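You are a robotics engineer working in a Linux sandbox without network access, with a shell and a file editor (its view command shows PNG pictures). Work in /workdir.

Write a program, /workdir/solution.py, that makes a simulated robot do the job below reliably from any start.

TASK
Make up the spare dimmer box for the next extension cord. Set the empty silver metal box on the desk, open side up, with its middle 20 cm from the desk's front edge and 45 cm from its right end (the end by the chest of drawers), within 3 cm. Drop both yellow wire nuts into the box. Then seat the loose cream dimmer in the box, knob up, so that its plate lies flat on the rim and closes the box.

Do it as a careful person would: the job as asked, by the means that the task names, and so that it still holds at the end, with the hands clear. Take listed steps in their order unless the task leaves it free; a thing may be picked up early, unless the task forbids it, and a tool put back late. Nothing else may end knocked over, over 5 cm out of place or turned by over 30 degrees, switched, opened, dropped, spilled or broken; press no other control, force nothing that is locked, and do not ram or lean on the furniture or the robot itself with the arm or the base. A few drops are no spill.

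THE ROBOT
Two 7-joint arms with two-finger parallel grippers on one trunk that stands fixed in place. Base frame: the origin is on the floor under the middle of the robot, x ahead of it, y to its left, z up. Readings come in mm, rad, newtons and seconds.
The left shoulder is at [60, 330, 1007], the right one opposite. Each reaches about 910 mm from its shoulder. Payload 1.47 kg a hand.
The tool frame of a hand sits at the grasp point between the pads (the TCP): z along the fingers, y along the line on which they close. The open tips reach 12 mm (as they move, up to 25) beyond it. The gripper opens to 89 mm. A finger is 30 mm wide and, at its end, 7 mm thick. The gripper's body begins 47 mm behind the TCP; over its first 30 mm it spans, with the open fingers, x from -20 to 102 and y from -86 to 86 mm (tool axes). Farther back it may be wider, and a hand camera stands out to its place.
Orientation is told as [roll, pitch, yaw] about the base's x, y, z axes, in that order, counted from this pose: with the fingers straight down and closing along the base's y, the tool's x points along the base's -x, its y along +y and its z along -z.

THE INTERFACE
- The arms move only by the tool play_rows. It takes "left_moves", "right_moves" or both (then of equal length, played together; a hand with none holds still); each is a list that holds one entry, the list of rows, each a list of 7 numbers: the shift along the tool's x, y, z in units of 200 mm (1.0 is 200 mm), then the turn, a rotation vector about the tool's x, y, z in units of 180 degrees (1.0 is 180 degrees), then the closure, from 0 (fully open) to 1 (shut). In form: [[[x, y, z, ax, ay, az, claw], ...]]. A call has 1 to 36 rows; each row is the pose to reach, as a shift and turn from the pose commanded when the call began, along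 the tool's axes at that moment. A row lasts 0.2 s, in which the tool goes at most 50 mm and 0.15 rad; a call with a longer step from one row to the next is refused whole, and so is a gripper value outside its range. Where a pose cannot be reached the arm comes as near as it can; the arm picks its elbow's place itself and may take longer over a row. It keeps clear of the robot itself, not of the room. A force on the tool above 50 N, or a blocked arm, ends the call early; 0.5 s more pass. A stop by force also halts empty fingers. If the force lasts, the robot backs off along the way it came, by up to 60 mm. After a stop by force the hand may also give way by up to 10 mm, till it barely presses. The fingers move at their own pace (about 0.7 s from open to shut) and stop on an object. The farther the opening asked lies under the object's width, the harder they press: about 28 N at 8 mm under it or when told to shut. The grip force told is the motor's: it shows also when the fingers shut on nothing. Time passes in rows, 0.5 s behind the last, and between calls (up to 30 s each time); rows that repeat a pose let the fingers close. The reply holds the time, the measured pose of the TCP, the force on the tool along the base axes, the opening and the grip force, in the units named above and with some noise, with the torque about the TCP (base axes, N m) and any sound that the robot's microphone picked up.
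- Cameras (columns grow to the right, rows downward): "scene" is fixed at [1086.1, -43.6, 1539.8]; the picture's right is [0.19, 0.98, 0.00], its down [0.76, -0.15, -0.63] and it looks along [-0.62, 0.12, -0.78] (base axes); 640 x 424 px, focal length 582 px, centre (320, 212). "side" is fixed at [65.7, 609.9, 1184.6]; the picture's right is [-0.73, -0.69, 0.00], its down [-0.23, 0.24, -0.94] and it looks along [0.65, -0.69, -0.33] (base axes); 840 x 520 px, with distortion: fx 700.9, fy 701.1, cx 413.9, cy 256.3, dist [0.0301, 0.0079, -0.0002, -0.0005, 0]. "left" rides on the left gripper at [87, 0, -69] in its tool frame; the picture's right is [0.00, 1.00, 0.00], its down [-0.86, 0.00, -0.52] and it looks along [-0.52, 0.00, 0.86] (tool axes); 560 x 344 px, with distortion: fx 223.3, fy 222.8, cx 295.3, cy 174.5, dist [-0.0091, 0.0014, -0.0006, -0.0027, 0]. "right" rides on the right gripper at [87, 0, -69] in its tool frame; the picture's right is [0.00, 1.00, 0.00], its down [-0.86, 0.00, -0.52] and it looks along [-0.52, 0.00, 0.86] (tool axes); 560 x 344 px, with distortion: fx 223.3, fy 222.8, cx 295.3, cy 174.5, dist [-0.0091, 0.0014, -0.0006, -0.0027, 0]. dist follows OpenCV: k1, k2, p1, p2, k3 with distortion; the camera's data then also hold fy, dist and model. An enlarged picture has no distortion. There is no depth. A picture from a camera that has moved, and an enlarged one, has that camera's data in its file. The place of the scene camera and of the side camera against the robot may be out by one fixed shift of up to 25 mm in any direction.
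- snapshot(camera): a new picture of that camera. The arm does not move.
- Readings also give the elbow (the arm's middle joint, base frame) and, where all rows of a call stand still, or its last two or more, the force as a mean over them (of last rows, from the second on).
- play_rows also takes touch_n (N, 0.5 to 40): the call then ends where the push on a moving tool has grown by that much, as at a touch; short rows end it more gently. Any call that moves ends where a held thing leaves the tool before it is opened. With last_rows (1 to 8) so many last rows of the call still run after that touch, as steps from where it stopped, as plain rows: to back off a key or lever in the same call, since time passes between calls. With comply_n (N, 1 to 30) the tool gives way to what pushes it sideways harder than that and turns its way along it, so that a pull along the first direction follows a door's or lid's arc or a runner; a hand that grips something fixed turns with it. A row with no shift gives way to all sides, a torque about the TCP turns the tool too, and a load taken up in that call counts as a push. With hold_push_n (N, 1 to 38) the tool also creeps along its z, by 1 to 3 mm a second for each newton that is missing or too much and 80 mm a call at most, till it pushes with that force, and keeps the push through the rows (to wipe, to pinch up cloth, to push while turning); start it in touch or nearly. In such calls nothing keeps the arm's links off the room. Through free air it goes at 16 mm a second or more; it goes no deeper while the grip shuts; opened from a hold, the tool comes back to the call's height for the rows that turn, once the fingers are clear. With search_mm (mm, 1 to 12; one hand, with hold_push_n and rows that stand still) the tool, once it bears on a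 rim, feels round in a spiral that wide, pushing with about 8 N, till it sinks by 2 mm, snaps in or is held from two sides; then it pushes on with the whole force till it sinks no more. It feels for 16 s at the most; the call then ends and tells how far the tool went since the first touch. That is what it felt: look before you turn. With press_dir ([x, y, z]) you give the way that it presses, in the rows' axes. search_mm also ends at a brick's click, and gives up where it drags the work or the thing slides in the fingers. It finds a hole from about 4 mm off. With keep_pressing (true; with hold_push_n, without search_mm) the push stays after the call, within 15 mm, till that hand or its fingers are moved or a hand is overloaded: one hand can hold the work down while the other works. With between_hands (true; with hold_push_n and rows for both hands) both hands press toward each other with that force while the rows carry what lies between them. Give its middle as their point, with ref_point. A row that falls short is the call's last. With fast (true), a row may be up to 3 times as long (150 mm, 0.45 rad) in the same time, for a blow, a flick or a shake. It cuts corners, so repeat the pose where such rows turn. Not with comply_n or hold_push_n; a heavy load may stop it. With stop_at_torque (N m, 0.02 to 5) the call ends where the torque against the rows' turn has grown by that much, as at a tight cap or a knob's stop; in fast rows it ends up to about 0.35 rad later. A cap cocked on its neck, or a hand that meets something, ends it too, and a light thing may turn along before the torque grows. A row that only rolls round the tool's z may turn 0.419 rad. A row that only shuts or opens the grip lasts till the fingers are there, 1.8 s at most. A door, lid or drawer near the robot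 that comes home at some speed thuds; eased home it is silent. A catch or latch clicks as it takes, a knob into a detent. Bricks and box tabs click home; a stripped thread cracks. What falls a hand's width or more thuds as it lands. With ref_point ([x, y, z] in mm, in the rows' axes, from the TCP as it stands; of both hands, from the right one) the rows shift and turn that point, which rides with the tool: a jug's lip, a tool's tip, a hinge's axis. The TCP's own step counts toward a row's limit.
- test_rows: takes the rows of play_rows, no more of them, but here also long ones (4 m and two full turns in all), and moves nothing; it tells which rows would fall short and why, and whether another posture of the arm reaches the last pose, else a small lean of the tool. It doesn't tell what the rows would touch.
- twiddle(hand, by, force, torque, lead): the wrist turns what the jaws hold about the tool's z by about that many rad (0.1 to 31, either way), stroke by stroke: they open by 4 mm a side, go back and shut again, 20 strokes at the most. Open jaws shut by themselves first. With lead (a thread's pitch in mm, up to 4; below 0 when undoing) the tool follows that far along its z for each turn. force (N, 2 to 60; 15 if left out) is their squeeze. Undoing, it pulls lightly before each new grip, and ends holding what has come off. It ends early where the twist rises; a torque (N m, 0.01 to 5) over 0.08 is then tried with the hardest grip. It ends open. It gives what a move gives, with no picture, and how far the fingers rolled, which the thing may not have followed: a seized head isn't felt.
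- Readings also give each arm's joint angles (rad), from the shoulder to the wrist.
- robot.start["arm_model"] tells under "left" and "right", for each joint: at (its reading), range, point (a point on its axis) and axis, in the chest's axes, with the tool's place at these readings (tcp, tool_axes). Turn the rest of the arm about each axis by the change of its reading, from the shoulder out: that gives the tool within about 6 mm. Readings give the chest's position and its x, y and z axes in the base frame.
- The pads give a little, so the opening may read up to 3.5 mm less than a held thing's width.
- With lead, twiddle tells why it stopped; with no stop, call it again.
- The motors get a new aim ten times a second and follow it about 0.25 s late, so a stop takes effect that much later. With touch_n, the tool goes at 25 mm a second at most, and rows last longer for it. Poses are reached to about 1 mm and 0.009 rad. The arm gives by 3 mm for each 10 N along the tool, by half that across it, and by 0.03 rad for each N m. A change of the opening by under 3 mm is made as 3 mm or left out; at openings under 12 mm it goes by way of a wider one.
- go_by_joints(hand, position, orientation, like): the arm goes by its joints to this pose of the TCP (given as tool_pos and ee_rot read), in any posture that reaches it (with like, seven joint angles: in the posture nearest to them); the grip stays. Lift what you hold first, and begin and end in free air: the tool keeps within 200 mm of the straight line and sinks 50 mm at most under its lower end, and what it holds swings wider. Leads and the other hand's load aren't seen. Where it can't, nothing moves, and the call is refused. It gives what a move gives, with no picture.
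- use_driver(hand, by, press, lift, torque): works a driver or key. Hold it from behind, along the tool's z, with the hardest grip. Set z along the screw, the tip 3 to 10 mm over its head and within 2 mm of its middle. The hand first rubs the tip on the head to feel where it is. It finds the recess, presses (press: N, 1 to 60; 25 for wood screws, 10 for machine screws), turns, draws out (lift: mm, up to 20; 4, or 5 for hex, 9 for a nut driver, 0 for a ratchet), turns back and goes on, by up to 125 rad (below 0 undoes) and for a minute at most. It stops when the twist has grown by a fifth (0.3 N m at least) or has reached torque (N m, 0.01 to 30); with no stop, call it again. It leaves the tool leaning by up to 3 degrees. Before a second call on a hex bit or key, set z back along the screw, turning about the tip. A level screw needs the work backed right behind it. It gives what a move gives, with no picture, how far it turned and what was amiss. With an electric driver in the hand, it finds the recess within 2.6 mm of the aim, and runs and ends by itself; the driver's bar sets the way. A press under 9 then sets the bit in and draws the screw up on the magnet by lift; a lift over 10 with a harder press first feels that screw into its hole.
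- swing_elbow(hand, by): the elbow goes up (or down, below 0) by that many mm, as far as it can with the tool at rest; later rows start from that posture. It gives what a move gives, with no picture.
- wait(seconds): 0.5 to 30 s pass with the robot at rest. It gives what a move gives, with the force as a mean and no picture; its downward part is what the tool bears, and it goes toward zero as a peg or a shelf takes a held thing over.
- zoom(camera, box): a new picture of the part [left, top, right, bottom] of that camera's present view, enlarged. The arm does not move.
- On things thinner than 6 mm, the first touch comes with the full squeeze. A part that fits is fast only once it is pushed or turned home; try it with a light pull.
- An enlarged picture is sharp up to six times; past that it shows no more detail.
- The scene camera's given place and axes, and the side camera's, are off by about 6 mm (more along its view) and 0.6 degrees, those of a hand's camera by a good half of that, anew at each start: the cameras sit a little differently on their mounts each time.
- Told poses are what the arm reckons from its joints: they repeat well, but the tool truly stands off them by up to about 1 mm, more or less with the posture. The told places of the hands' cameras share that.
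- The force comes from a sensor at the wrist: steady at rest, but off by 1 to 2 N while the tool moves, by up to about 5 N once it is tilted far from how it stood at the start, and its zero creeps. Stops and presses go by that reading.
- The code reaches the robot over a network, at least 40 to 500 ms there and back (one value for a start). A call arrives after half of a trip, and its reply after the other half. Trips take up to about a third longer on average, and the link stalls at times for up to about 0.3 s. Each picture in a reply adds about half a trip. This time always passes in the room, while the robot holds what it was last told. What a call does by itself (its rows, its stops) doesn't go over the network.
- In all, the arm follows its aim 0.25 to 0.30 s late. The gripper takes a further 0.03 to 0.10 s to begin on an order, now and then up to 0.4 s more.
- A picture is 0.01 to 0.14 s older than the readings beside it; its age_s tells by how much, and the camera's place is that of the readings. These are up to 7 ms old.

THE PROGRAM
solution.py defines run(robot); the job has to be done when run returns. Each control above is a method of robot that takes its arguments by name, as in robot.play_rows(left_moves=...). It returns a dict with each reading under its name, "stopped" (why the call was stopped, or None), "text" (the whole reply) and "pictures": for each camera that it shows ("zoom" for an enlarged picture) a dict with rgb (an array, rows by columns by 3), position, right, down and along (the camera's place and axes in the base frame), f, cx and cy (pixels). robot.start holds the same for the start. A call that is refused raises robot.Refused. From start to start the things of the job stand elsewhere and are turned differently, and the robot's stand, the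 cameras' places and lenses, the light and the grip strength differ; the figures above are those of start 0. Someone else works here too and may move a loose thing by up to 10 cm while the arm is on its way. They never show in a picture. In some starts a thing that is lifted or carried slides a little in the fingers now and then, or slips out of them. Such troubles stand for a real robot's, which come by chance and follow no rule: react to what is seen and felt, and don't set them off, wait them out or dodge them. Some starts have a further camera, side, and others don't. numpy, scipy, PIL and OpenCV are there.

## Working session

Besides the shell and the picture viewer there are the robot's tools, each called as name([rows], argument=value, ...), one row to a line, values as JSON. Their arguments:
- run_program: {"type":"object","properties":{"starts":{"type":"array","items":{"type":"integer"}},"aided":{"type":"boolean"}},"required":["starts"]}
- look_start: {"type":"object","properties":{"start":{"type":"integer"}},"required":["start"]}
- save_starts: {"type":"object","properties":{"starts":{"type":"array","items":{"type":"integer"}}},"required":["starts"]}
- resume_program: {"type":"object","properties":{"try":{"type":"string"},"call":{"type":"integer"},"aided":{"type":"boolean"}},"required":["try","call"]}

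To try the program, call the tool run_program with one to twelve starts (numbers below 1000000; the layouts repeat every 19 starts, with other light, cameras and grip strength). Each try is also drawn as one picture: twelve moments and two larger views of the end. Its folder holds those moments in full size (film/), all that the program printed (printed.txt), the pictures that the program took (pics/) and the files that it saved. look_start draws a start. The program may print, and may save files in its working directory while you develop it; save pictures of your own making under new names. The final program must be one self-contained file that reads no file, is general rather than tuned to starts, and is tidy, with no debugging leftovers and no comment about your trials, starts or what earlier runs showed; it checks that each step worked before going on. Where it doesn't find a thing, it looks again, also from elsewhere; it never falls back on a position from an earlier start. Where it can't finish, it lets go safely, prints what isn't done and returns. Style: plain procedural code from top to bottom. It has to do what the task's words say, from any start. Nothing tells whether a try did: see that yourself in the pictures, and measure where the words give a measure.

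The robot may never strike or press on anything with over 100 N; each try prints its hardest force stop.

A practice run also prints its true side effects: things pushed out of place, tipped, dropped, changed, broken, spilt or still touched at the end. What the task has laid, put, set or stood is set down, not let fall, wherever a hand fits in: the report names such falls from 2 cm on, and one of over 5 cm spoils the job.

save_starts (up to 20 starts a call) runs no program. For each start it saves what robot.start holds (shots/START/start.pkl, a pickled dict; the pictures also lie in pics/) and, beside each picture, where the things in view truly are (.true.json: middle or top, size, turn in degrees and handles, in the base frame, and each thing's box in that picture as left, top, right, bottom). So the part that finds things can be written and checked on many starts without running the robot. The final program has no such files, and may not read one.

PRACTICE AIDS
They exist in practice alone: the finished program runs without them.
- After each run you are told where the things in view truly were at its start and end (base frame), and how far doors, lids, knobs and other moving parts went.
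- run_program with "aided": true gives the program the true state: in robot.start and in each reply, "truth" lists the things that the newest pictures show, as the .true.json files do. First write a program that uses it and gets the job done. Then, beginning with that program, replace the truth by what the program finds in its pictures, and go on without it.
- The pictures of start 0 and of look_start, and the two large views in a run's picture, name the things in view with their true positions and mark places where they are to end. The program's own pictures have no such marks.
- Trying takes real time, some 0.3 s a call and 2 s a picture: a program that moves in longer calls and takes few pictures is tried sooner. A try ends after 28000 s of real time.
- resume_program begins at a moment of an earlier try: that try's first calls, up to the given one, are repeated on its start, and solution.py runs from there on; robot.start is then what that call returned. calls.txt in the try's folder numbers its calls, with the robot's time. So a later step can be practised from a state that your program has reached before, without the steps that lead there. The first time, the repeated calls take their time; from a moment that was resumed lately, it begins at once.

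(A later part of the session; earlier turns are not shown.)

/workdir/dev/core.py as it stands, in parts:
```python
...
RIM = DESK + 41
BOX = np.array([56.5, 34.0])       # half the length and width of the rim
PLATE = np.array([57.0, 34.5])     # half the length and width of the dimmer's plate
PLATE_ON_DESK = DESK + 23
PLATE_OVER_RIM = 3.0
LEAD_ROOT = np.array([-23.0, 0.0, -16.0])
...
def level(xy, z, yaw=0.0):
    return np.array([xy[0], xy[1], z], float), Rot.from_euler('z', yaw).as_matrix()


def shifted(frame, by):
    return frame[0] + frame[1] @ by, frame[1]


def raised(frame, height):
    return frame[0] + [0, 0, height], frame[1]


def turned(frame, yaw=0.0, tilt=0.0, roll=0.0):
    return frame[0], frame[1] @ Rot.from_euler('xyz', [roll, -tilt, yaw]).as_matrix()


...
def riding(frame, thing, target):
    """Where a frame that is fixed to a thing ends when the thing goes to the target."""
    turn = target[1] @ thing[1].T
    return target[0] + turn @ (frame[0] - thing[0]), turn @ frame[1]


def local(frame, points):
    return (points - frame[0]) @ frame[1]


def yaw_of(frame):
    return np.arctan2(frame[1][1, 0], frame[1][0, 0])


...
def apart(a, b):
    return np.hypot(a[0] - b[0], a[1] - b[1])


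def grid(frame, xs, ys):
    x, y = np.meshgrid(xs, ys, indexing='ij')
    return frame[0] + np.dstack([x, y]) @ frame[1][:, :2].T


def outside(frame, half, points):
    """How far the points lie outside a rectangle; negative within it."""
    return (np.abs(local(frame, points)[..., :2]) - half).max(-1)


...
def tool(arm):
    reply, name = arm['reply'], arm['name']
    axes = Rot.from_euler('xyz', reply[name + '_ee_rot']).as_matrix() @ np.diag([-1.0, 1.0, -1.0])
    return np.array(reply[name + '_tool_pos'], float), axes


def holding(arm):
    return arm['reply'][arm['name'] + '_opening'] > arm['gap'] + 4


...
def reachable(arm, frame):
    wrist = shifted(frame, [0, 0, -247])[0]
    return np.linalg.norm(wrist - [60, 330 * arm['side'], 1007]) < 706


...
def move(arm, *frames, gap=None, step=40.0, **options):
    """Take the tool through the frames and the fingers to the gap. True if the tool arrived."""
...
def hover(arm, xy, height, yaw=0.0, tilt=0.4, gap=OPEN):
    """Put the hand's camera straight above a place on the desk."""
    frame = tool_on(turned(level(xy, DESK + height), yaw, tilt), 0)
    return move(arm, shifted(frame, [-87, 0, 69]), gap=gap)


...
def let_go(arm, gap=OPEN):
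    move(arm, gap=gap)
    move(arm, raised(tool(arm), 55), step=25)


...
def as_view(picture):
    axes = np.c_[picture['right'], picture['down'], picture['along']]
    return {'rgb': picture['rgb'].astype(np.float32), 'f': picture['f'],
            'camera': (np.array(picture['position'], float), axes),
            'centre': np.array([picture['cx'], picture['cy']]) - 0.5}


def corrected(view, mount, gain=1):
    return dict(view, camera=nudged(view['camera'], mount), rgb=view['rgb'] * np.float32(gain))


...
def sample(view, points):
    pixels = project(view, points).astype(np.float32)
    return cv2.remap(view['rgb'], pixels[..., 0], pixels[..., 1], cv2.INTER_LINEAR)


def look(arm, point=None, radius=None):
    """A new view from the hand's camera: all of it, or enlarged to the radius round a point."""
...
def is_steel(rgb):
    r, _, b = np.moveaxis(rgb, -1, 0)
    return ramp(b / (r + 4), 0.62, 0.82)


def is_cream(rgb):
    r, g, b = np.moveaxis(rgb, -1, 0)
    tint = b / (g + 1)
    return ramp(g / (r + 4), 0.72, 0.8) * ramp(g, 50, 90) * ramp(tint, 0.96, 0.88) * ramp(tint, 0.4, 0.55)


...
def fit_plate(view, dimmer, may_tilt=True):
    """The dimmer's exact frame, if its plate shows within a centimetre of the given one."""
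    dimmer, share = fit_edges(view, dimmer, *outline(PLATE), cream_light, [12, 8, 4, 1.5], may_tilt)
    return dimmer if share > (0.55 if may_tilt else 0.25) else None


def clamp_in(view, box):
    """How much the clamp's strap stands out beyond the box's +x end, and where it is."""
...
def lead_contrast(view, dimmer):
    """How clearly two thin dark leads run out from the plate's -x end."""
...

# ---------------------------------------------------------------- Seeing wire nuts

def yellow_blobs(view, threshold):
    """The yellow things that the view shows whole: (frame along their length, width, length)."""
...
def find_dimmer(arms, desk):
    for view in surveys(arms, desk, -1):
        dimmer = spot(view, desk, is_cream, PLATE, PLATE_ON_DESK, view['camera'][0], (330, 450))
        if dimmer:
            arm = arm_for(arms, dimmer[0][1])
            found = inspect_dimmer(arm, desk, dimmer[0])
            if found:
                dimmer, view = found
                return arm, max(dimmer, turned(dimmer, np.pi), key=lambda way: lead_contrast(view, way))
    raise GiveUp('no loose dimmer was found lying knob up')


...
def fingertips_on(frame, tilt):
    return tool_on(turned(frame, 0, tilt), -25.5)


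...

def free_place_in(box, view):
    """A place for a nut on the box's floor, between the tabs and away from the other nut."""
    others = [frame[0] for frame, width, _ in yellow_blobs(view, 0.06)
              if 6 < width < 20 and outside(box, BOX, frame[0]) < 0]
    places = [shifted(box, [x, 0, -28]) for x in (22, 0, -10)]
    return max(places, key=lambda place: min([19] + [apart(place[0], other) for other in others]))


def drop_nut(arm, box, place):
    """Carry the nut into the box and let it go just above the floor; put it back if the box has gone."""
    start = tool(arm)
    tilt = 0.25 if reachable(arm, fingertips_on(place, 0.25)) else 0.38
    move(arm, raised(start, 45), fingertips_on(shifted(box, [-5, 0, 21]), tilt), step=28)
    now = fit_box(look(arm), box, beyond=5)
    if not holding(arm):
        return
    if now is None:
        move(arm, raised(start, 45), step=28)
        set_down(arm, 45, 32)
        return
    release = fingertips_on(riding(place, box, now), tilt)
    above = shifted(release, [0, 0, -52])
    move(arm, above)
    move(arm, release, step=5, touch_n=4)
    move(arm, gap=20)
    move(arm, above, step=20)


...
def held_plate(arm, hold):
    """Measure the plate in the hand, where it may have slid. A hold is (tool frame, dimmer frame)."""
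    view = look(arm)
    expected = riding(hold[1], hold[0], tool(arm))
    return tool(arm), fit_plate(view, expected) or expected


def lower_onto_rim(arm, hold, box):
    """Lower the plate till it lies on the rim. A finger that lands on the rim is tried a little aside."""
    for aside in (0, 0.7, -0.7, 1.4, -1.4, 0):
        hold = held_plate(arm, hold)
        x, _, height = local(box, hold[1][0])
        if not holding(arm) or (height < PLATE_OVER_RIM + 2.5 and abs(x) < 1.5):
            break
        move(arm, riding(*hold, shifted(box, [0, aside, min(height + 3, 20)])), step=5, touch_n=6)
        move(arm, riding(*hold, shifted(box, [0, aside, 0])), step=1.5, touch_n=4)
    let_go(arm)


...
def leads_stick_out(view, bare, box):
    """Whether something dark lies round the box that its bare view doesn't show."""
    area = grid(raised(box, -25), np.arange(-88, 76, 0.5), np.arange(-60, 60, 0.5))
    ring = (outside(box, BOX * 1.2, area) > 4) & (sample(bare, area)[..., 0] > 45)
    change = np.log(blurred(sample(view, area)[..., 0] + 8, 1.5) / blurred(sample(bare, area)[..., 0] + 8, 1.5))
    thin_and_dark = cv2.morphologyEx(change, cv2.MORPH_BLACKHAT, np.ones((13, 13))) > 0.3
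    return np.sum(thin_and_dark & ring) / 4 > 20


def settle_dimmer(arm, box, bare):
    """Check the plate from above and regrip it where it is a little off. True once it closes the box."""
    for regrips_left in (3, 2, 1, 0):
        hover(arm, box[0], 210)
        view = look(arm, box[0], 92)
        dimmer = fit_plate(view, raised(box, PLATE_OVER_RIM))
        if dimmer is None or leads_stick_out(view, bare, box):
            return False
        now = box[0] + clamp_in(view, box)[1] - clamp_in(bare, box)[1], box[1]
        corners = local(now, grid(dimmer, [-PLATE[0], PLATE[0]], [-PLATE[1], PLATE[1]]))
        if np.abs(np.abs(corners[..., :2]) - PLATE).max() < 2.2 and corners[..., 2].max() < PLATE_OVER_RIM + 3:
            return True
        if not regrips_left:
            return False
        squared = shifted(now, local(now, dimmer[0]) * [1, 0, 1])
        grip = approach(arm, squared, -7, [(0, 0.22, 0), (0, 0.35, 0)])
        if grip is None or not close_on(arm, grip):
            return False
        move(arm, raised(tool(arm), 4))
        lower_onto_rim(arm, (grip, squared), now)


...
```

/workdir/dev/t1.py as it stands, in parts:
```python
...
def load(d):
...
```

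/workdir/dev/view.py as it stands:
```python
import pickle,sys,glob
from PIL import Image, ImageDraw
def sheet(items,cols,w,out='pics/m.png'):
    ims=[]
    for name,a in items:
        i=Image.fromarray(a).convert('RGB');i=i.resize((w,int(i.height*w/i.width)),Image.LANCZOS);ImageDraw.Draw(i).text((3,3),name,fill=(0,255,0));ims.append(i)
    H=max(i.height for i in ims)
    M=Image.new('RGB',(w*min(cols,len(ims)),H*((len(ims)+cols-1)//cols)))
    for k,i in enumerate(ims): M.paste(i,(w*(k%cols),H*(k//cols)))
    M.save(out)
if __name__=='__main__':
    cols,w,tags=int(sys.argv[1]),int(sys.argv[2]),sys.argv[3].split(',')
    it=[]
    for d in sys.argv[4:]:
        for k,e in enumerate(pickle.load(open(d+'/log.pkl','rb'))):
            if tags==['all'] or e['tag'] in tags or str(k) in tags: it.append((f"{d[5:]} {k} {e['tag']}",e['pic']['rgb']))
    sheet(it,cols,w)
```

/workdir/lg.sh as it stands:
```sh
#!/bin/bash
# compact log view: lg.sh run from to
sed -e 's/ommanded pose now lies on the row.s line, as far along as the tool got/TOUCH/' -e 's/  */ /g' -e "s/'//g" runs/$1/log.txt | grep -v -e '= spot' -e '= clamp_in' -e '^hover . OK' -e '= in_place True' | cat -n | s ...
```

```bash
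cd /workdir && grep -e RES -e 'LOOK.*see' runs/016_start2/log.txt | sed -e "s/'//g" -e 's/(yel[^)]*), //g' | paste - - | cut -c1-220
```

```text
 LOOK 1 see [(gal, [665, -69, 780], -1, 0), (cre, [657, -69, 793], -1, 0)]	RES home [0. 0. 0.] plate [-0.25  0.03  0.13] box [-0.02 -0.5 ] [0.4, 0.2, 0.0]
 LOOK 2 see [(gal, [665, -70, 780], -1, 0), (cre, [656, -69, 795], -1, 0)]	RES (touch, 1, 3) [-1.4 -0.6  1.7] plate [-1.93 -0.63  1.68] box [-0.52 -0.48] [0.5, 0.6, 0.4]
 LOOK 3 see [(gal, [667, -69, 780], -1, 0), (cre, [660, -69, 793], -1, 0)]	RES (slid, 1, 3) [ 2.4 -0.7 -0.3] plate [ 1.95 -0.54 -0.31] box [ 1.45 -1.55] [-1.7, 0.8, 2.3]
 LOOK 4 see [(gal, [667, -71, 780], -1, 0), (cre, [662, -71, 795], -1, 0)]	RES (touch, -1, 3) [ 4.9 -1.9  1.6] plate [ 4.39 -1.97  1.5 ] box [ 2.4  -3.08] [0.2, 0.4, 0.3]
 LOOK 5 see [(gal, [667, -71, 780], -1, 0), (cre, [659, -70, 793], -1, 0)]	RES (slid, -1, 3) [ 1.  -1.6 -0.3] plate [ 1.01 -1.62 -0.47] box [ 1.44 -2.05] [2.1, -0.5, 2.3]
 LOOK 6 see [(gal, [666, -71, 780], -2, 0), (cre, [657, -71, 795], -1, 0)]	RES (touch, 1, 6) [-0.1 -1.9  1.3] plate [ 0.24 -2.17  1.71] box [ 0.39 -3.51] [0.6, 0.5, 0.4]
 LOOK 7 see [(gal, [670, -71, 780], -1, 0), (cre, [663, -71, 793], -1, 0)]	RES (slid, 1, 6) [ 5.1 -2.3 -0.6] plate [ 5.04 -2.17 -0.48] box [ 4.4  -3.14] [-1.6, 0.8, 5.0]
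 LOOK 8 see [(gal, [672, -72, 780], -1, 0), (cre, [665, -72, 793], -1, 0)]	RES (touch, -1, 6) [ 7.7 -2.9 -0.5] plate [ 7.62 -2.95 -0.45] box [ 7.42 -2.73] [0.0, 0.0, 0.2]
 LOOK 9 see [(gal, [672, -72, 780], -1, 0), (cre, [664, -72, 793], -1, 0)]	RES (slid, -1, 6) [ 6.8 -2.8 -0.7] plate [ 6.56 -2.91 -0.66] box [ 6.92 -2.72] [2.8, 0.4, 6.0]
 LOOK 10 see [(gal, [668, -72, 780], -1, 0), (cre, [661, -72, 793], -1, 0)]	RES (touch, 1, 1.5) [ 3.3 -2.7 -0.4] plate [ 2.81 -2.74 -0.51] box [ 3.39 -3.61] [0.5, 0.1, 0.4]
 LOOK 11 see [(gal, [672, -72, 780], -1, 0), (cre, [665, -72, 793], -1, 0)]	RES (slid, 1, 1.5) [ 7.9 -3.3  0. ] plate [ 7.86 -2.99 -0.02] box [ 7.4  -3.23] [-0.5, 0.9, 0.0]
 LOOK 12 see [(gal, [673, -72, 780], -1, 0), (cre, [668, -72, 795], -1, 0)]	RES (touch, -1, 1.5) [10.9 -3.1  1.2] plate [10.5  -2.92  1.31] box [ 8.42 -2.77] [0.2, 0.0, 0.5]
 LOOK 13 see [(gal, [671, -72, 780], -1, 0), (cre, [663, -72, 793], -1, 0)]	RES (slid, -1, 1.5) [ 5.8 -3.2 -0.6] plate [ 6.01 -3.16 -0.57] box [ 6.42 -2.7 ] [1.4, 0.7, 2.0]
 LOOK 14 see [(gal, [670, -72, 780], -1, 0), (cre, [663, -71, 793], -1, 0)]	RES (touch, 1, 0) [ 5.2 -2.7 -0.6] plate [ 4.97 -2.8  -0.55] box [ 4.9  -3.16] [0.6, 0.6, 0.4]
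 LOOK 15 see [(gal, [673, -72, 780], -1, 0), (cre, [666, -72, 793], -1, 0)]	RES (slid, 1, 0) [ 8.5 -2.7 -0.6] plate [ 8.33 -2.76 -0.56] box [ 7.92 -2.75] [-1.3, 0.1, 4.3]
 LOOK 16 see [(gal, [676, -72, 780], -1, 0), (cre, [669, -72, 793], -1, 0)]	RES (touch, -1, 0) [11.4 -2.9 -0.4] plate [11.48 -2.69 -0.34] box [ 8.93 -2.28] [0.0, 0.1, 0.7]
 LOOK 17 see [(gal, [672, -71, 780], -1, 0), (cre, [664, -71, 793], -1, 0)]	RES (slid, -1, 0) [ 6.5 -2.3 -0.5] plate [ 6.57 -2.32 -0.38] box [ 6.93 -2.22] [-1.4, 0.1, 4.3]
 LOOK 18 see [(gal, [670, -72, 780], -1, 0), (cre, [662, -71, 795], -1, 0)]	RES (touch, 1, 0) [ 5.  -2.5  1. ] plate [ 4.91 -2.26  1.01] box [ 5.4  -3.17] [0.2, 0.0, -0.7]
 LOOK 19 see [(gal, [674, -71, 780], -1, 0), (cre, [667, -71, 793], -1, 0)]	RES (slid, 1, 0) [ 9.7 -2.5 -0.3] plate [ 9.37 -2.2  -0.16] box [ 8.93 -2.28] [-0.4, 0.8, -0.1]
 LOOK 20 see [(gal, [674, -71, 780], -1, 0), (cre, [670, -71, 795], -1, 0)]	RES (touch, -1, 0) [12.1 -1.9  1.2] plate [12.03 -2.15  1.15] box [ 8.92 -2.78] [0.1, 0.2, 0.4]
 LOOK 21 see [(gal, [672, -72, 780], -1, 0), (cre, [664, -71, 793], -1, 0)]	RES (slid, -1, 0) [ 6.6 -2.2 -0.4] plate [ 6.46 -2.35 -0.48] box [ 6.92 -2.72] [-0.4, 0.2, 2.0]
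```

```bash
cd /workdir && cp dev/core.py dev/core_v1.py && python - <<'E'
s=open('dev/core.py').read()
def rep(a,b):
    global s
    assert s.count(a)==1,(s.count(a),a)
    s=s.replace(a,b)
def repfn(name,new):
    global s
    i=s.index('def '+name+'('); j=s.index('\n\n\n',i)
    s=s[:i]+new.strip('\n')+s[j:]
rep("PLATE_OVER_RIM = 3.0","PLATE_OVER_RIM = 2.0")
rep("< 71.5:","< 74:")
rep("np.arange(-88, 76, 0.5)","np.arange(-88, 64, 0.5)")
rep("""                dimmer, view = found
                return arm, max(dimmer, turned(dimmer, np.pi), key=lambda way: lead_contrast(view, way))
""","""                return arm, away_from_leads(*found)
""")
rep("""# ---------------------------------------------------------------- Seeing wire nuts
""","""def away_from_leads(dimmer, view):
    \"\"\"The dimmer's frame the right way round. Curled leads don't show, but it was set down with them nearest.\"\"\"
    return max(dimmer, turned(dimmer, np.pi),
               key=lambda way: (max(lead_contrast(view, way), 0.15), np.cos(yaw_of(way))))


# ---------------------------------------------------------------- Seeing wire nuts
""")
repfn('free_place_in','''
def free_place_in(box, view):
    """A place for a nut in the box that is clear of the other nut and of the dimmer's body."""
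    others = [frame[0] for frame, width, _ in yellow_blobs(view, 0.06)
              if 6 < width < 20 and outside(box, BOX, frame[0]) < 0]
    places = [shifted(box, [30, y, -28]) for y in (9.5, -9.5)]
    return max(places, key=lambda place: min([apart(place[0], other) for other in others], default=0))
''')
rep("""    tilt = 0.25 if reachable(arm, fingertips_on(place, 0.25)) else 0.38
    move(arm, raised(start, 45), fingertips_on(shifted(box, [-5, 0, 21]), tilt), step=28)
""","""    move(arm, raised(start, 45), fingertips_on(shifted(box, [-5, 0, 21]), 0.45), step=28)
""")
rep("riding(place, box, now), tilt)","riding(place, box, now), 0.45)")
rep("move(arm, gap=20)","move(arm, gap=15)")
repfn('lower_onto_rim','''
def slide_home(arm, hold, box):
    """Slide the plate to and fro under a light push till its screws sink into the holes of the box's tabs."""
    height = local(box, hold[1][0])[2]
    for way, aside in ((1, 0), (-1, 0.8), (1, -0.8)):
        ends = [riding(*hold, shifted(box, [x * way, aside, height])) for x in (-2, 2)]
        move(arm, *ends, step=0.4, hold_push_n=3)
        if tool(arm)[0][2] < hold[0][0][2] - 1.3:
            return


def lower_onto_rim(arm, hold, box):
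    """Lower the plate onto the box and slide it home. A finger that lands on the rim is tried a little aside."""
    for aside in (0, 0.7, -0.7, 1.4, -1.4, 0):
        hold = held_plate(arm, hold)
        height = local(box, hold[1][0])[2]
        if not holding(arm):
            break
        if height < PLATE_OVER_RIM + 3.5:
            slide_home(arm, hold, box)
            break
        move(arm, riding(*hold, shifted(box, [-2, aside, min(height + 3, 20)])), step=5, touch_n=6)
        move(arm, riding(*hold, shifted(box, [-2, aside, 0])), step=1.5, touch_n=4)
    let_go(arm)
''')
repfn('settle_dimmer','''
def press_home(arm, dimmer, box):
    """Slide a plate that lies on the box into its seat, with a fingertip on either side of the knob."""
    dimmer = level(dimmer[0], dimmer[0][2], yaw_of(dimmer))
    press = fingertips_on(shifted(dimmer, [12, 0, 0]), 0.22)
    move(arm, raised(press, 45), gap=50)
    move(arm, press, step=3, touch_n=3)
    if tool(arm)[0][2] < press[0][2] + 9:
        slide_home(arm, (tool(arm), dimmer), box)
    move(arm, raised(tool(arm), 40), step=20)


def settle_dimmer(arm, box, bare):
    """Check the plate from above and press it home where it is a little off. True once it closes the box."""
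    for presses_left, allowed_gap in ((2, 1.1), (1, 1.6), (0, 3)):
        hover(arm, box[0], 210)
        view = look(arm, box[0], 92)
        dimmer = fit_plate(view, raised(box, PLATE_OVER_RIM))
        if dimmer is None or leads_stick_out(view, bare, box):
            return False
        now = box[0] + clamp_in(view, box)[1] - clamp_in(bare, box)[1], box[1]
        corners = local(raised(now, PLATE_OVER_RIM), grid(dimmer, *np.outer(PLATE, [-1, 1])))
        off, gaps = np.abs(np.abs(corners[..., :2]) - PLATE), corners[..., 2]
        if off.max() < 2.5 and gaps.mean() < allowed_gap and gaps.max() < allowed_gap + 2:
            return True
        if presses_left:
            press_home(arm, dimmer, now)
    return False
''')
open('dev/core.py','w').write(s)
E
cat dev/core.py dev/hooks.py > solution.py
```

```text
(no output)
```

run_program(starts=[8,10,11,12,13,14], aided=true)

```text
start 8: the program ran to its end; ended at 174 s after 105 calls; force stops 0; side effects: none; picture: runs/017_start8/film.png
truly, at the start (base frame, mm): galvanized metal box middle [655.0, 365.0, 780.0], turned -90.0 degrees; desk front strip top [600.0, 350.0, 760.0], turned -90.0 degrees; yellow wire nut middle [493.0, 258.0, 769.0], turned 133.0 degrees; yellow wire nut middle [470.0, -170.0, 769.0], turned 26.0 degrees; cream dimmer middle [669.0, -278.0, 773.0], turned -4.0 degrees; spare dimmer lead middle [597.0, -263.0, 762.0]; spare dimmer lead middle [596.0, -284.0, 762.0]; cream dimmer knob middle [669.0, -278.0, 794.0], turned to 0.0 degrees (shut 0.0, open 300.0); clamp strap middle [655.0, 306.0, 785.0], slid to 0.1 (shut 2.0, open 0.0)
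truly, at the end (base frame, mm): galvanized metal box middle [668.0, -67.0, 780.0], turned 0.0 degrees; desk front strip top [600.0, 350.0, 760.0], turned -90.0 degrees; yellow wire nut middle [690.0, -56.0, 772.0], turned 137.0 degrees; yellow wire nut middle [695.0, -75.0, 772.0], turned 18.0 degrees; cream dimmer middle [660.0, -67.0, 793.0], turned 0.0 degrees; second plate screw middle [619.0, -67.0, 806.0], turned to 0.0 degrees (shut 1080.0, open 0.0); cream dimmer knob middle [660.0, -67.0, 814.0], turned to 0.0 degrees (shut 0.0, open 300.0); spare dimmer lead middle [630.0, -87.0, 772.0]
truly, parts that move: cream dimmer knob turns from 0 (shut) to 300 (open) degrees: 0 at the start, 0 to 0 on the way, 0 at the end; clamp strap slides from 2 (shut) to 0 (open) mm: 0.1 at the start, 0.1 to 0.1 on the way, 0.1 at the end; second plate screw turns from 1080 (shut) to 0 (open) degrees: -0 at the start, -0 to -0 on the way, 0 at the end; first plate screw turns from 1080 (shut) to 0 (open) degrees: -0 at the start, -0 to -0 on the way, -0 at the end; wire stripper handle turns from 0 (shut) to 18 (open) degrees: 0 at the start, 0 to 0 on the way, 0 at the end; near clamp screw turns from 720 (shut) to 0 (open) degrees: -0 at the start, -0 to -0 on the way, 0 at the end; far clamp screw turns from 720 (shut) to 0 (open) degrees: -0 at the start, -0 to -0 on the way, 0 at the end; near clamp screw turns from 720 (shut) to 0 (open) degrees: -0 at the start, -0 to -0 on the way, -0 at the end
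Done: the box is in its place, with both wire nuts in it and the dimmer seated.

start 10: the program ran to its end; ended at 150 s after 98 calls; force stops 0; side effects: none; picture: runs/017_start10/film.png
truly, at the start (base frame, mm): galvanized metal box middle [696.0, 219.0, 780.0], turned -90.0 degrees; desk front strip top [650.0, 400.0, 760.0], turned -90.0 degrees; yellow wire nut middle [557.0, -38.0, 769.0], turned -142.0 degrees; yellow wire nut middle [611.0, 64.0, 769.0], turned 147.0 degrees; cream dimmer middle [601.0, -225.0, 773.0], turned 112.0 degrees; first plate screw middle [585.0, -187.0, 786.0], turned to -0.0 degrees (shut 1080.0, open 0.0); cream dimmer knob middle [601.0, -225.0, 794.0], turned to 0.0 degrees (shut 0.0, open 300.0); second plate screw middle [617.0, -263.0, 786.0], turned to -0.0 degrees (shut 1080.0, open 0.0); spare dimmer lead middle [619.0, -296.0, 762.0]
truly, at the end (base frame, mm): galvanized metal box middle [718.0, -19.0, 780.0], turned 0.0 degrees; desk front strip top [650.0, 400.0, 760.0], turned -90.0 degrees; yellow wire nut middle [742.0, -29.0, 772.0], turned -144.0 degrees; yellow wire nut middle [742.0, -9.0, 772.0], turned 137.0 degrees; cream dimmer middle [711.0, -19.0, 793.0], turned 0.0 degrees
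truly, parts that move: first plate screw turns from 1080 (shut) to 0 (open) degrees: -0 at the start, -0 to -0 on the way, 0 at the end; cream dimmer knob turns from 0 (shut) to 300 (open) degrees: 0 at the start, 0 to 0 on the way, 0 at the end; second plate screw turns from 1080 (shut) to 0 (open) degrees: -0 at the start, -0 to -0 on the way, -0 at the end; near clamp screw turns from 720 (shut) to 0 (open) degrees: -0 at the start, -0 to -0 on the way, 0 at the end; clamp strap slides from 2 (shut) to 0 (open) mm: 0.1 at the start, 0.1 to 0.1 on the way, 0.1 at the end; far clamp screw turns from 720 (shut) to 0 (open) degrees: -0 at the start, -0 to -0 on the way, 0 at the end; wire stripper handle turns from 0 (shut) to 18 (open) degrees: 0 at the start, 0 to 0 on the way, 0 at the end
Done: the box is in its place, with both wire nuts in it and the dimmer seated.

start 11: the program ran to its end; ended at 159 s after 89 calls; force stops 0; side effects: none; picture: runs/017_start11/film.png
truly, at the start (base frame, mm): galvanized metal box middle [619.0, 401.0, 780.0], turned -90.0 degrees; desk front strip top [600.0, 450.0, 760.0], turned -90.0 degrees; yellow wire nut middle [644.0, 202.0, 769.0], turned 49.0 degrees; yellow wire nut middle [700.0, -231.0, 769.0], turned 54.0 degrees; cream dimmer middle [515.0, -204.0, 773.0], turned 111.0 degrees; first plate screw middle [500.0, -165.0, 786.0], turned to -0.0 degrees (shut 1080.0, open 0.0); cream dimmer knob middle [515.0, -204.0, 794.0], turned to 0.0 degrees (shut 0.0, open 300.0); second plate screw middle [530.0, -243.0, 786.0], turned to -0.0 degrees (shut 1080.0, open 0.0); spare dimmer lead middle [531.0, -276.0, 762.0]; spare dimmer lead middle [551.0, -268.0, 762.0]; near clamp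 screw middle [608.0, 342.0, 787.0], turned to -0.0 degrees (shut 720.0, open 0.0); clamp strap middle [619.0, 342.0, 785.0], slid to 0.1 (shut 2.0, open 0.0); far clamp screw middle [631.0, 342.0, 787.0], turned to -0.0 degrees (shut 720.0, open 0.0); short screwdriver middle [790.0, -168.0, 769.0], turned -82.0 degrees
truly, at the end (base frame, mm): galvanized metal box middle [669.0, 33.0, 780.0], turned 0.0 degrees; desk front strip top [600.0, 450.0, 760.0], turned -90.0 degrees; yellow wire nut middle [694.0, 43.0, 772.0], turned 42.0 degrees; yellow wire nut middle [693.0, 24.0, 772.0], turned 51.0 degrees; cream dimmer middle [662.0, 33.0, 793.0], turned 0.0 degrees; second plate screw middle [621.0, 33.0, 806.0], turned to 0.0 degrees (shut 1080.0, open 0.0); cream dimmer knob middle [662.0, 33.0, 814.0], turned to 0.0 degrees (shut 0.0, open 300.0); spare dimmer lead middle [629.0, 52.0, 774.0]
truly, parts that move: first plate screw turns from 1080 (shut) to 0 (open) degrees: -0 at the start, -0 to -0 on the way, -0 at the end; cream dimmer knob turns from 0 (shut) to 300 (open) degrees: 0 at the start, 0 to 0 on the way, 0 at the end; second plate screw turns from 1080 (shut) to 0 (open) degrees: -0 at the start, -0 to -0 on the way, 0 at the end; near clamp screw turns from 720 (shut) to 0 (open) degrees: -0 at the start, -0 to -0 on the way, 0 at the end; clamp strap slides from 2 (shut) to 0 (open) mm: 0.1 at the start, 0.1 to 0.1 on the way, 0.1 at the end; far clamp screw turns from 720 (shut) to 0 (open) degrees: -0 at the start, -0 to -0 on the way, 0 at the end
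Done: the box is in its place, with both wire nuts in it and the dimmer seated.

start 12: the program ran to its end; ended at 157 s after 91 calls; force stops 0; side effects: none; picture: runs/017_start12/film.png
truly, at the start (base frame, mm): galvanized metal box middle [743.0, 233.0, 780.0], turned -90.0 degrees; desk front strip top [650.0, 450.0, 760.0], turned -90.0 degrees; yellow wire nut middle [712.0, 131.0, 769.0], turned 157.0 degrees; yellow wire nut middle [517.0, 102.0, 769.0], turned -131.0 degrees; cream dimmer middle [738.0, -233.0, 773.0], turned 103.0 degrees
truly, at the end (base frame, mm): galvanized metal box middle [715.0, 31.0, 780.0], turned 0.0 degrees; desk front strip top [650.0, 450.0, 760.0], turned -90.0 degrees; yellow wire nut middle [739.0, 22.0, 772.0], turned 158.0 degrees; yellow wire nut middle [739.0, 41.0, 772.0], turned -132.0 degrees; cream dimmer middle [708.0, 31.0, 793.0], turned -1.0 degrees
truly, parts that move: cream dimmer knob turns from 0 (shut) to 300 (open) degrees: 0 at the start, 0 to 0 on the way, 0 at the end; first plate screw turns from 1080 (shut) to 0 (open) degrees: -0 at the start, -0 to -0 on the way, -0 at the end; second plate screw turns from 1080 (shut) to 0 (open) degrees: -0 at the start, -0 to -0 on the way, 0 at the end; near clamp screw turns from 720 (shut) to 0 (open) degrees: -0 at the start, -0 to -0 on the way, 0 at the end; clamp strap slides from 2 (shut) to 0 (open) mm: 0.1 at the start, 0.1 to 0.1 on the way, 0.1 at the end; far clamp screw turns from 720 (shut) to 0 (open) degrees: -0 at the start, -0 to -0 on the way, 0 at the end
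Done: the box is in its place, with both wire nuts in it and the dimmer seated.

start 13: the program ran to its end; ended at 165 s after 91 calls; force stops 0; side effects: none; picture: runs/017_start13/film.png
truly, at the start (base frame, mm): galvanized metal box middle [722.0, 193.0, 780.0], turned -90.0 degrees; desk front strip top [650.0, 400.0, 760.0], turned -90.0 degrees; yellow wire nut middle [698.0, 293.0, 769.0], turned -1.0 degrees; yellow wire nut middle [736.0, 91.0, 769.0], turned 24.0 degrees; cream dimmer middle [571.0, -285.0, 773.0], turned 126.0 degrees; first plate screw middle [547.0, -251.0, 786.0], turned to -0.0 degrees (shut 1080.0, open 0.0); cream dimmer knob middle [571.0, -285.0, 794.0], turned to 0.0 degrees (shut 0.0, open 300.0); second plate screw middle [595.0, -319.0, 786.0], turned to -0.0 degrees (shut 1080.0, open 0.0); spare dimmer lead middle [622.0, -338.0, 762.0]; spare dimmer lead middle [605.0, -350.0, 762.0]; near clamp screw middle [711.0, 134.0, 787.0], turned to -0.0 degrees (shut 720.0, open 0.0); clamp strap middle [722.0, 134.0, 785.0], slid to 0.1 (shut 2.0, open 0.0); far clamp screw middle [734.0, 134.0, 787.0], turned to -0.0 degrees (shut 720.0, open 0.0); short screwdriver middle [840.0, -218.0, 769.0], turned -82.0 degrees
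truly, at the end (base frame, mm): galvanized metal box middle [718.0, -17.0, 780.0], turned 0.0 degrees; desk front strip top [650.0, 400.0, 760.0], turned -90.0 degrees; yellow wire nut middle [741.0, -5.0, 772.0], turned -11.0 degrees; yellow wire nut middle [741.0, -26.0, 772.0], turned 22.0 degrees; cream dimmer middle [711.0, -18.0, 793.0], turned 0.0 degrees
truly, parts that move: first plate screw turns from 1080 (shut) to 0 (open) degrees: -0 at the start, -0 to -0 on the way, -0 at the end; cream dimmer knob turns from 0 (shut) to 300 (open) degrees: 0 at the start, 0 to 0 on the way, 0 at the end; second plate screw turns from 1080 (shut) to 0 (open) degrees: -0 at the start, -0 to -0 on the way, 0 at the end; near clamp screw turns from 720 (shut) to 0 (open) degrees: -0 at the start, -0 to -0 on the way, 0 at the end; clamp strap slides from 2 (shut) to 0 (open) mm: 0.1 at the start, 0.1 to 0.1 on the way, 0.1 at the end; far clamp screw turns from 720 (shut) to 0 (open) degrees: -0 at the start, -0 to -0 on the way, 0 at the end; wire stripper handle turns from 0 (shut) to 18 (open) degrees: 0 at the start, 0 to 0 on the way, 0 at the end
Done: the box is in its place, with both wire nuts in it and the dimmer seated.

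start 14: the program ran to its end; ended at 136 s after 84 calls; force stops 0; side effects: none; picture: runs/017_start14/film.png
truly, at the start (base frame, mm): galvanized metal box middle [682.0, 276.0, 780.0], turned -90.0 degrees; desk front strip top [650.0, 450.0, 760.0], turned -90.0 degrees; yellow wire nut middle [517.0, 4.0, 769.0], turned -110.0 degrees; yellow wire nut middle [561.0, -48.0, 769.0], turned 101.0 degrees; cream dimmer middle [623.0, -227.0, 773.0], turned 87.0 degrees; cream dimmer knob middle [623.0, -227.0, 794.0], turned to 0.0 degrees (shut 0.0, open 300.0); spare dimmer lead middle [609.0, -299.0, 762.0]; spare dimmer lead middle [630.0, -300.0, 762.0]; clamp strap middle [682.0, 217.0, 785.0], slid to 0.1 (shut 2.0, open 0.0)
truly, at the end (base frame, mm): galvanized metal box middle [716.0, 34.0, 780.0], turned 0.0 degrees; desk front strip top [650.0, 450.0, 760.0], turned -90.0 degrees; yellow wire nut middle [740.0, 43.0, 772.0], turned -107.0 degrees; yellow wire nut middle [740.0, 24.0, 772.0], turned 101.0 degrees; cream dimmer middle [676.0, -154.0, 773.0], turned 50.0 degrees; spare dimmer lead middle [621.0, -202.0, 763.0]; spare dimmer lead middle [635.0, -215.0, 762.0]; cream dimmer knob middle [676.0, -154.0, 794.0], turned to 0.0 degrees (shut 0.0, open 300.0)
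truly, parts that move: cream dimmer knob turns from 0 (shut) to 300 (open) degrees: 0 at the start, 0 to 0 on the way, 0 at the end; clamp strap slides from 2 (shut) to 0 (open) mm: 0.1 at the start, 0.1 to 0.1 on the way, 0.1 at the end; first plate screw turns from 1080 (shut) to 0 (open) degrees: -0 at the start, -0 to -0 on the way, -0 at the end; second plate screw turns from 1080 (shut) to 0 (open) degrees: -0 at the start, -0 to -0 on the way, -0 at the end; near clamp screw turns from 720 (shut) to 0 (open) degrees: -0 at the start, -0 to -0 on the way, 0 at the end; far clamp screw turns from 720 (shut) to 0 (open) degrees: -0 at the start, -0 to -0 on the way, 0 at the end
Done: the box is in its place, with both wire nuts in it and the dimmer seated.
```

```bash
cd /workdir && ./lg.sh 017_start14 | tail -n 17 | sed -e 's/(yel[^)]*), //g'; python dev/view.py 3 520 25,26,27,28 runs/017_start14; for s in 8 10 11 12 13; do echo == $s; ./lg.sh 017_start$s | sed -e 's/(yel[^)]*), //g' | sed -n '/lower_onto_rim . NOT/,$p' | grep -v -e let_go -e MOUNT -e 'leads_stick_out False' -e '= settle'; done | cut -c1-150
```

```text
77  LOOK 26 pick_dimmer [(gal, [716, 34, 780], 0, 0), (cre, [623, -227, 773], 87, 0)]
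78  = fit_edges (<[ 624. -226.4 783.8] [ 0. 0. 87.]>, 1.00)
79 close_on r OK t 121.5 [ 624. -227.6 790.8 0. -0.22 1.52] e [0.1 0.3 0.2] F [0.1, 0.0, 0.3] o 82.1 
80 close_on r OK t 122.7 [ 623.9 -227.6 790.7 0. -0.22 1.51] e F [0.0, 0.2, 0.1] o 68.8 
81  = close_on True
82 put_dimmer_in r NOT t 125.9 [ 672.6 -124.5 831.7 -0. -0.22 0.48] e [-24.5 -48.3 -0.5] F [-0.2, -0.2, 0.0] [0.04, -0.02, -0.01] o 54.8 e held thing left the tool; the commanded pose is now the measured one 
83  LOOK 27 held_plate [(gal, [716, 34, 780], 0, 0), (cre, [676, -154, 773], 50, 0)]
84  = fit_edges (<[ 672.5 -120. 824.4] [ 3.5 -15.1 23.2]>, 0.04)
85  LOOK 28 put_dimmer_in [(gal, [716, 34, 780], 0, 0), (cre, [676, -154, 773], 50, 0)]
86  = fit_edges (<[702.7 33.2 796.2] [ 0. -0. -5.8]>, 0.00)
87 let_go r OK t 128.0 [ 672.5 -124.4 832. -0. -0.22 0.48] e F [0.0, -0.1, 0.1] o 88.8 
88 let_go r OK t 129.6 [ 673.1 -125.1 886.9 -0. -0.22 0.48] e [ 0.6 -0.7 -0.1] F [0.0, 0.1, 0.0] o 88.8 
89  LOOK 29 settle_dimmer [(gal, [716, 34, 780], 0, 0), (cre, [676, -154, 773], 50, 0)]
90  = fit_edges (<[709.3 33.5 799.9] [-1.8 1.2 -0.8]>, 0.68)
91  = leads_stick_out False
92  = settle_dimmer True
93 MOUNT [(right, array([-0.98, 0.37, 8.28, -0.2 , -0.27, -0.04])), (left, array([ 1.5 , -0.74, 2.84, 0.03, -0.04, -0.41]))] cpu 4.833171211
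== 8
106 lower_onto_rim r NOT t 162.8 [654.8 -66.9 813.4 -0. -0.23 0. ] e [0. 0.4 3.2] F [0.1, -0.4, 0.6] [0.09, 0.07, 0.02] o 68.9 TOUCH 
107  LOOK 34 held_plate [(gal, [665, -67, 780], 0, 0), (cre, [656, -67, 795], 0, 1)]
108  = fit_edges (<[656.1 -66.3 805.4] [-0.3 0.2 0. ]>, 0.84)
109 slide_home r OK t 166.7 [659.8 -66.8 811.7 0. -0.23 -0. ] e [ 1.1 0.6 -1.7] F [-0.3, 0.2, 1.7] o 68.9 
112  LOOK 35 settle_dimmer [(gal, [668, -67, 780], 0, 0), (cre, [660, -67, 793], 0, 0)]
113  = fit_edges (<[660.4 -66.8 803.9] [ 0.4 -0.8 -0.1]>, 0.96)
== 10
101 lower_onto_rim r NOT t 139.4 [703.7 -19.3 811.6 -0. -0.23 0.01] e [-0.1 -0.4 4.5] F [0.8, 0.2, 0.9] [0.0, 0.08, 0.0] o 68.8 TOUCH 
102  LOOK 33 held_plate [(gal, [716, -19, 780], 1, 0), (cre, [706, -19, 795], 1, 1)]
103  = fit_edges (<[706.1 -19.3 804.2] [-0.2 -0. 0.2]>, 1.00)
104 slide_home r OK t 142.7 [708.5 -18.7 810. 0. -0.23 0. ] e [ 0.4 -0.1 -1.6] F [-1.2, -0.7, 1.6] o 68.8 
107  LOOK 34 settle_dimmer [(gal, [718, -19, 780], 0, 0), (cre, [711, -19, 793], 0, 0)]
108  = fit_edges (<[710.9 -18.9 802.1] [ 0.3 -0.3 -0.5]>, 1.00)
== 11
90 lower_onto_rim r NOT t 146.7 [656. 33.3 812.3 -0. -0.23 -0. ] e [ 0.1 -0.2 5.1] F [0.7, 0.0, 0.6] [0.0, 0.14, 0.01] o 68.8 TOUCH 
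91  LOOK 29 held_plate [(gal, [668, 33, 780], 0, 0), (cre, [658, 33, 795], 0, 1)]
92  = fit_edges (<[658.8 33.6 804.9] [ 0.2 0.1 -0.6]>, 0.92)
93 slide_home r OK t 150.5 [660.3 33.8 810.7 -0.01 -0.24 -0. ] e [ 0.2 0.5 -1.6] F [-0.5, 0.3, 1.6] o 68.8 
96  LOOK 30 settle_dimmer [(gal, [669, 33, 780], 0, 0), (cre, [662, 33, 793], 0, 0)]
97  = fit_edges (<[662.3 33.8 802.7] [ 0.3 -0.3 -0.6]>, 1.00)
== 12
91 lower_onto_rim r NOT t 144.6 [702.3 30.2 811.8 -0.01 -0.23 -0.01] e [-0.3 -0.3 3.8] F [0.3, 0.4, -0.6] [-0.04, 0.0, -0.02] o 68.9 TOUCH 
92  LOOK 29 held_plate [(gal, [713, 31, 780], 0, 0), (cre, [704, 31, 795], -1, 1)]
93  = fit_edges (<[703.2 31.5 803.8] [-0.1 0.2 -1. ]>, 0.92)
94 slide_home r OK t 148.6 [706.4 30.8 810.3 -0.01 -0.24 -0.01] e [ 0. 0.2 -1.5] F [-1.4, 0.5, 1.5] o 68.9 
97  LOOK 30 settle_dimmer [(gal, [715, 31, 780], 0, 0), (cre, [708, 31, 793], -1, 0)]
98  = fit_edges (<[707.4 31.7 801.6] [ 0.3 -0.3 -1.1]>, 1.00)
== 13
91 lower_onto_rim r NOT t 152.5 [704.1 -17.3 814.1 0.01 -0.24 -0.01] e [ 0.5 -0. 4.9] F [0.2, 0.0, 0.4] [0.0, 0.07, 0.0] o 68.7 TOUCH 
92  LOOK 29 held_plate [(gal, [716, -17, 780], 0, 0), (cre, [706, -17, 795], 0, 1)]
93  = fit_edges (<[707.1 -17.5 805.9] [ 0.3 -0.1 -0.3]>, 1.00)
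94 slide_home r OK t 156.1 [707.6 -17.2 811.6 0.01 -0.23 -0.01] e [-0.4 0.1 -2.5] F [-1.7, 0.4, 1.9] o 68.7 
97  LOOK 30 settle_dimmer [(gal, [718, -17, 780], 0, 0), (cre, [711, -18, 793], 0, 0)]
98  = fit_edges (<[710.9 -17.9 803.5] [-0.1 -0.2 -0.4]>, 1.00)
```

View /workdir/pics/m.png

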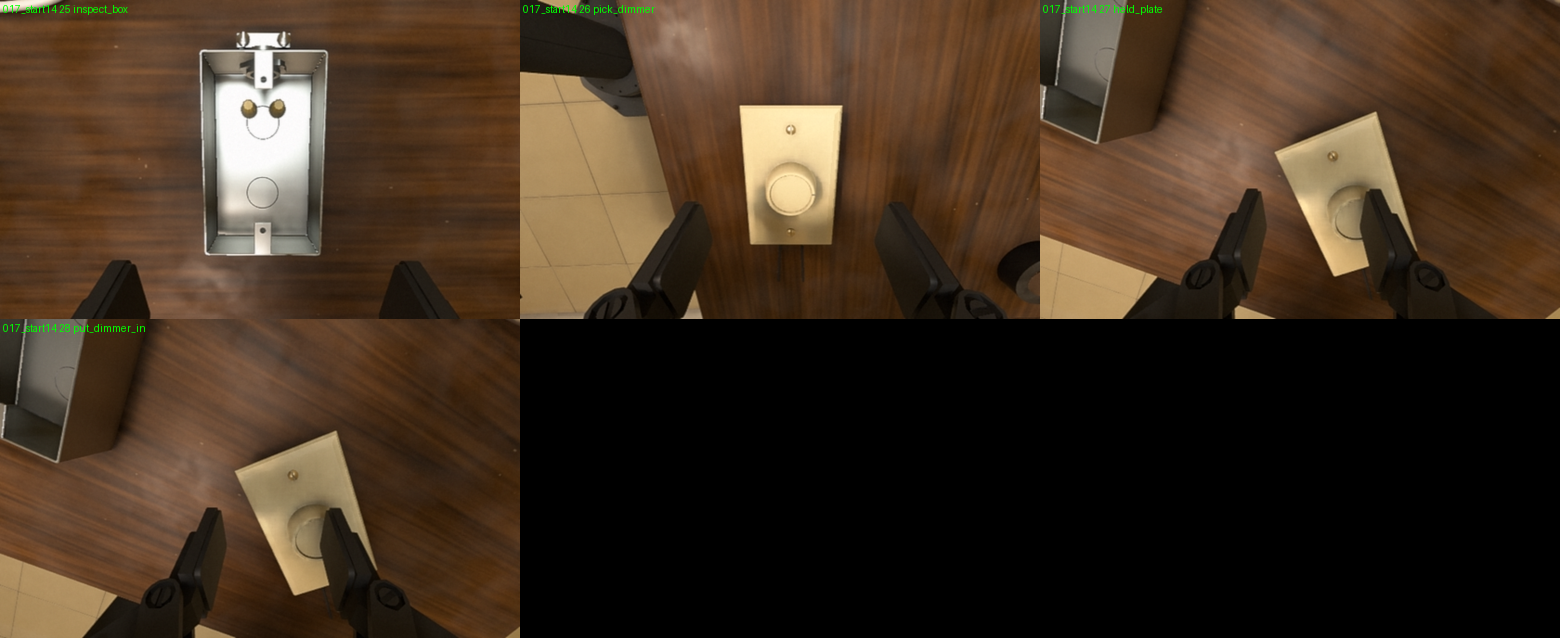

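```bash
cd /workdir && cat > dev/t13.py <<'E'
import sys,pickle,glob; sys.path.insert(0,'dev')
from core import *
for d in sorted(glob.glob('runs/01[347]_*')):
    L=pickle.load(open(d+'/log.pkl','rb')); R={}
    for e in L[:60]:
        T={t['name'][:3]:t for t in e['truth'] if t['name'] in('galvanized metal box','cream dimmer')}
        v=corrected(as_view(e['pic']),e['mount'],e['gain'])
        if e['tag']=='inspect_box':
            t=T['gal']; f=shifted(level(t['centre'],RIM,np.radians(t['yaw'])),[-7.6,0,0])
        elif e['tag'] in('inspect_dimmer','pick_dimmer','held_plate','settle_dimmer'):
            t=T['cre']; f=level(t['centre'],t['centre'][2]+10,np.radians(t['yaw']))
            if e['tag'] in('settle_dimmer','held_plate') and f[0][2]<790: continue
        else: continue
        rgb=sample(v,grid(f,np.arange(-52,53,2),np.arange(-30,31,2)))
        R.setdefault(e['tag'],[]).append((is_cream(rgb).mean(),is_steel(rgb).mean()))
    print(d[5:].ljust(12),' '.join(f"{k[:9]} c {min(a for a,b in x):.2f}-{max(a for a,b in x):.2f} s {min(b for a,b in x):.2f}-{max(b for a,b in x):.2f} |" for k,x in R.items()))
E
python dev/t13.py
```

```text
013_start0   inspect_b c 0.21-0.52 s 0.86-0.97 | inspect_d c 0.99-0.99 s 0.08-0.08 | pick_dimm c 0.59-0.59 s 0.00-0.00 | held_plat c 0.78-0.80 s 0.00-0.00 | settle_di c 0.99-0.99 s 0.21-0.21 |
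014_start1   inspect_b c 0.39-0.49 s 0.86-0.91 | inspect_d c 0.99-0.99 s 0.03-0.03 | pick_dimm c 0.61-0.61 s 0.00-0.00 | held_plat c 0.78-0.79 s 0.00-0.01 | settle_di c 0.99-0.99 s 0.15-0.15 |
014_start2   inspect_b c 0.29-0.47 s 0.85-0.92 | inspect_d c 0.99-0.99 s 0.11-0.11 | pick_dimm c 0.89-0.89 s 0.00-0.00 | held_plat c 0.78-0.83 s 0.00-0.00 | settle_di c 1.00-1.00 s 0.29-0.29 |
014_start3   inspect_b c 0.00-0.69 s 0.00-0.91 | inspect_d c 0.99-0.99 s 0.02-0.02 | pick_dimm c 0.82-0.82 s 0.00-0.00 | held_plat c 0.72-0.79 s 0.00-0.00 | settle_di c 1.00-1.00 s 0.10-0.10 |
014_start4   inspect_b c 0.12-0.35 s 0.91-0.96 | inspect_d c 1.00-1.00 s 0.11-0.11 | pick_dimm c 0.99-0.99 s 0.02-0.02 | held_plat c 0.82-0.84 s 0.02-0.02 | settle_di c 1.00-1.00 s 0.29-0.29 |
014_start5   inspect_b c 0.15-0.67 s 0.84-0.94 | inspect_d c 0.99-0.99 s 0.00-0.00 | pick_dimm c 0.92-0.92 s 0.01-0.01 | held_plat c 0.77-0.79 s 0.00-0.00 | settle_di c 0.99-0.99 s 0.07-0.07 |
014_start6   inspect_b c 0.11-0.23 s 0.92-0.95 | inspect_d c 1.00-1.00 s 0.40-0.40 | pick_dimm c 0.99-0.99 s 0.33-0.33 | held_plat c 0.84-0.88 s 0.09-0.11 | settle_di c 0.99-0.99 s 0.48-0.48 |
014_start7   inspect_b c 0.20-0.25 s 0.92-0.96 | inspect_d c 0.53-1.00 s 0.05-0.17 | pick_dimm c 0.98-0.98 s 0.03-0.03 | held_plat c 0.85-0.89 s 0.04-0.07 | settle_di c 1.00-1.00 s 0.34-0.34 |
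014_start8   inspect_b c 0.00-0.30 s 0.00-0.95 | inspect_d c 1.00-1.00 s 0.28-0.37 | pick_dimm c 0.95-1.00 s 0.06-0.20 | held_plat c 0.75-0.90 s 0.01-0.04 | settle_di c 0.99-0.99 s 0.35-0.38 |
014_start9   inspect_b c 0.30-0.65 s 0.82-0.94 | inspect_d c 0.98-0.98 s 0.14-0.14 | pick_dimm c 0.81-0.81 s 0.02-0.02 | held_plat c 0.72-0.74 s 0.00-0.00 | settle_di c 0.99-0.99 s 0.22-0.22 |
017_start10  inspect_b c 0.19-0.29 s 0.92-0.94 | inspect_d c 0.99-0.99 s 0.18-0.18 | pick_dimm c 0.94-0.94 s 0.11-0.11 | held_plat c 0.85-0.87 s 0.05-0.10 | settle_di c 0.98-0.98 s 0.46-0.46 |
017_start11  inspect_b c 0.41-0.56 s 0.81-0.88 | inspect_d c 0.99-0.99 s 0.04-0.04 | pick_dimm c 0.92-0.92 s 0.05-0.05 | held_plat c 0.75-0.79 s 0.00-0.00 | settle_di c 0.99-0.99 s 0.18-0.18 |
017_start12  inspect_b c 0.23-0.63 s 0.83-0.93 | inspect_d c 0.99-0.99 s 0.04-0.04 | pick_dimm c 0.84-0.84 s 0.00-0.00 | held_plat c 0.79-0.82 s 0.00-0.00 | settle_di c 0.99-0.99 s 0.10-0.10 |
017_start13  inspect_b c 0.20-0.29 s 0.91-0.94 | inspect_d c 1.00-1.00 s 0.07-0.07 | pick_dimm c 0.99-0.99 s 0.04-0.04 | held_plat c 0.84-0.85 s 0.03-0.03 | settle_di c 1.00-1.00 s 0.29-0.29 |
017_start14  inspect_b c 0.52-0.58 s 0.88-0.90 | inspect_d c 1.00-1.00 s 0.06-0.06 | pick_dimm c 0.85-0.85 s 0.02-0.02 |
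017_start8   inspect_b c 0.00-0.29 s 0.00-0.95 | inspect_d c 1.00-1.00 s 0.29-0.29 | pick_dimm c 0.94-0.94 s 0.06-0.06 | held_plat c 0.74-0.80 s 0.02-0.02 | settle_di c 1.00-1.00 s 0.40-0.40 |
```

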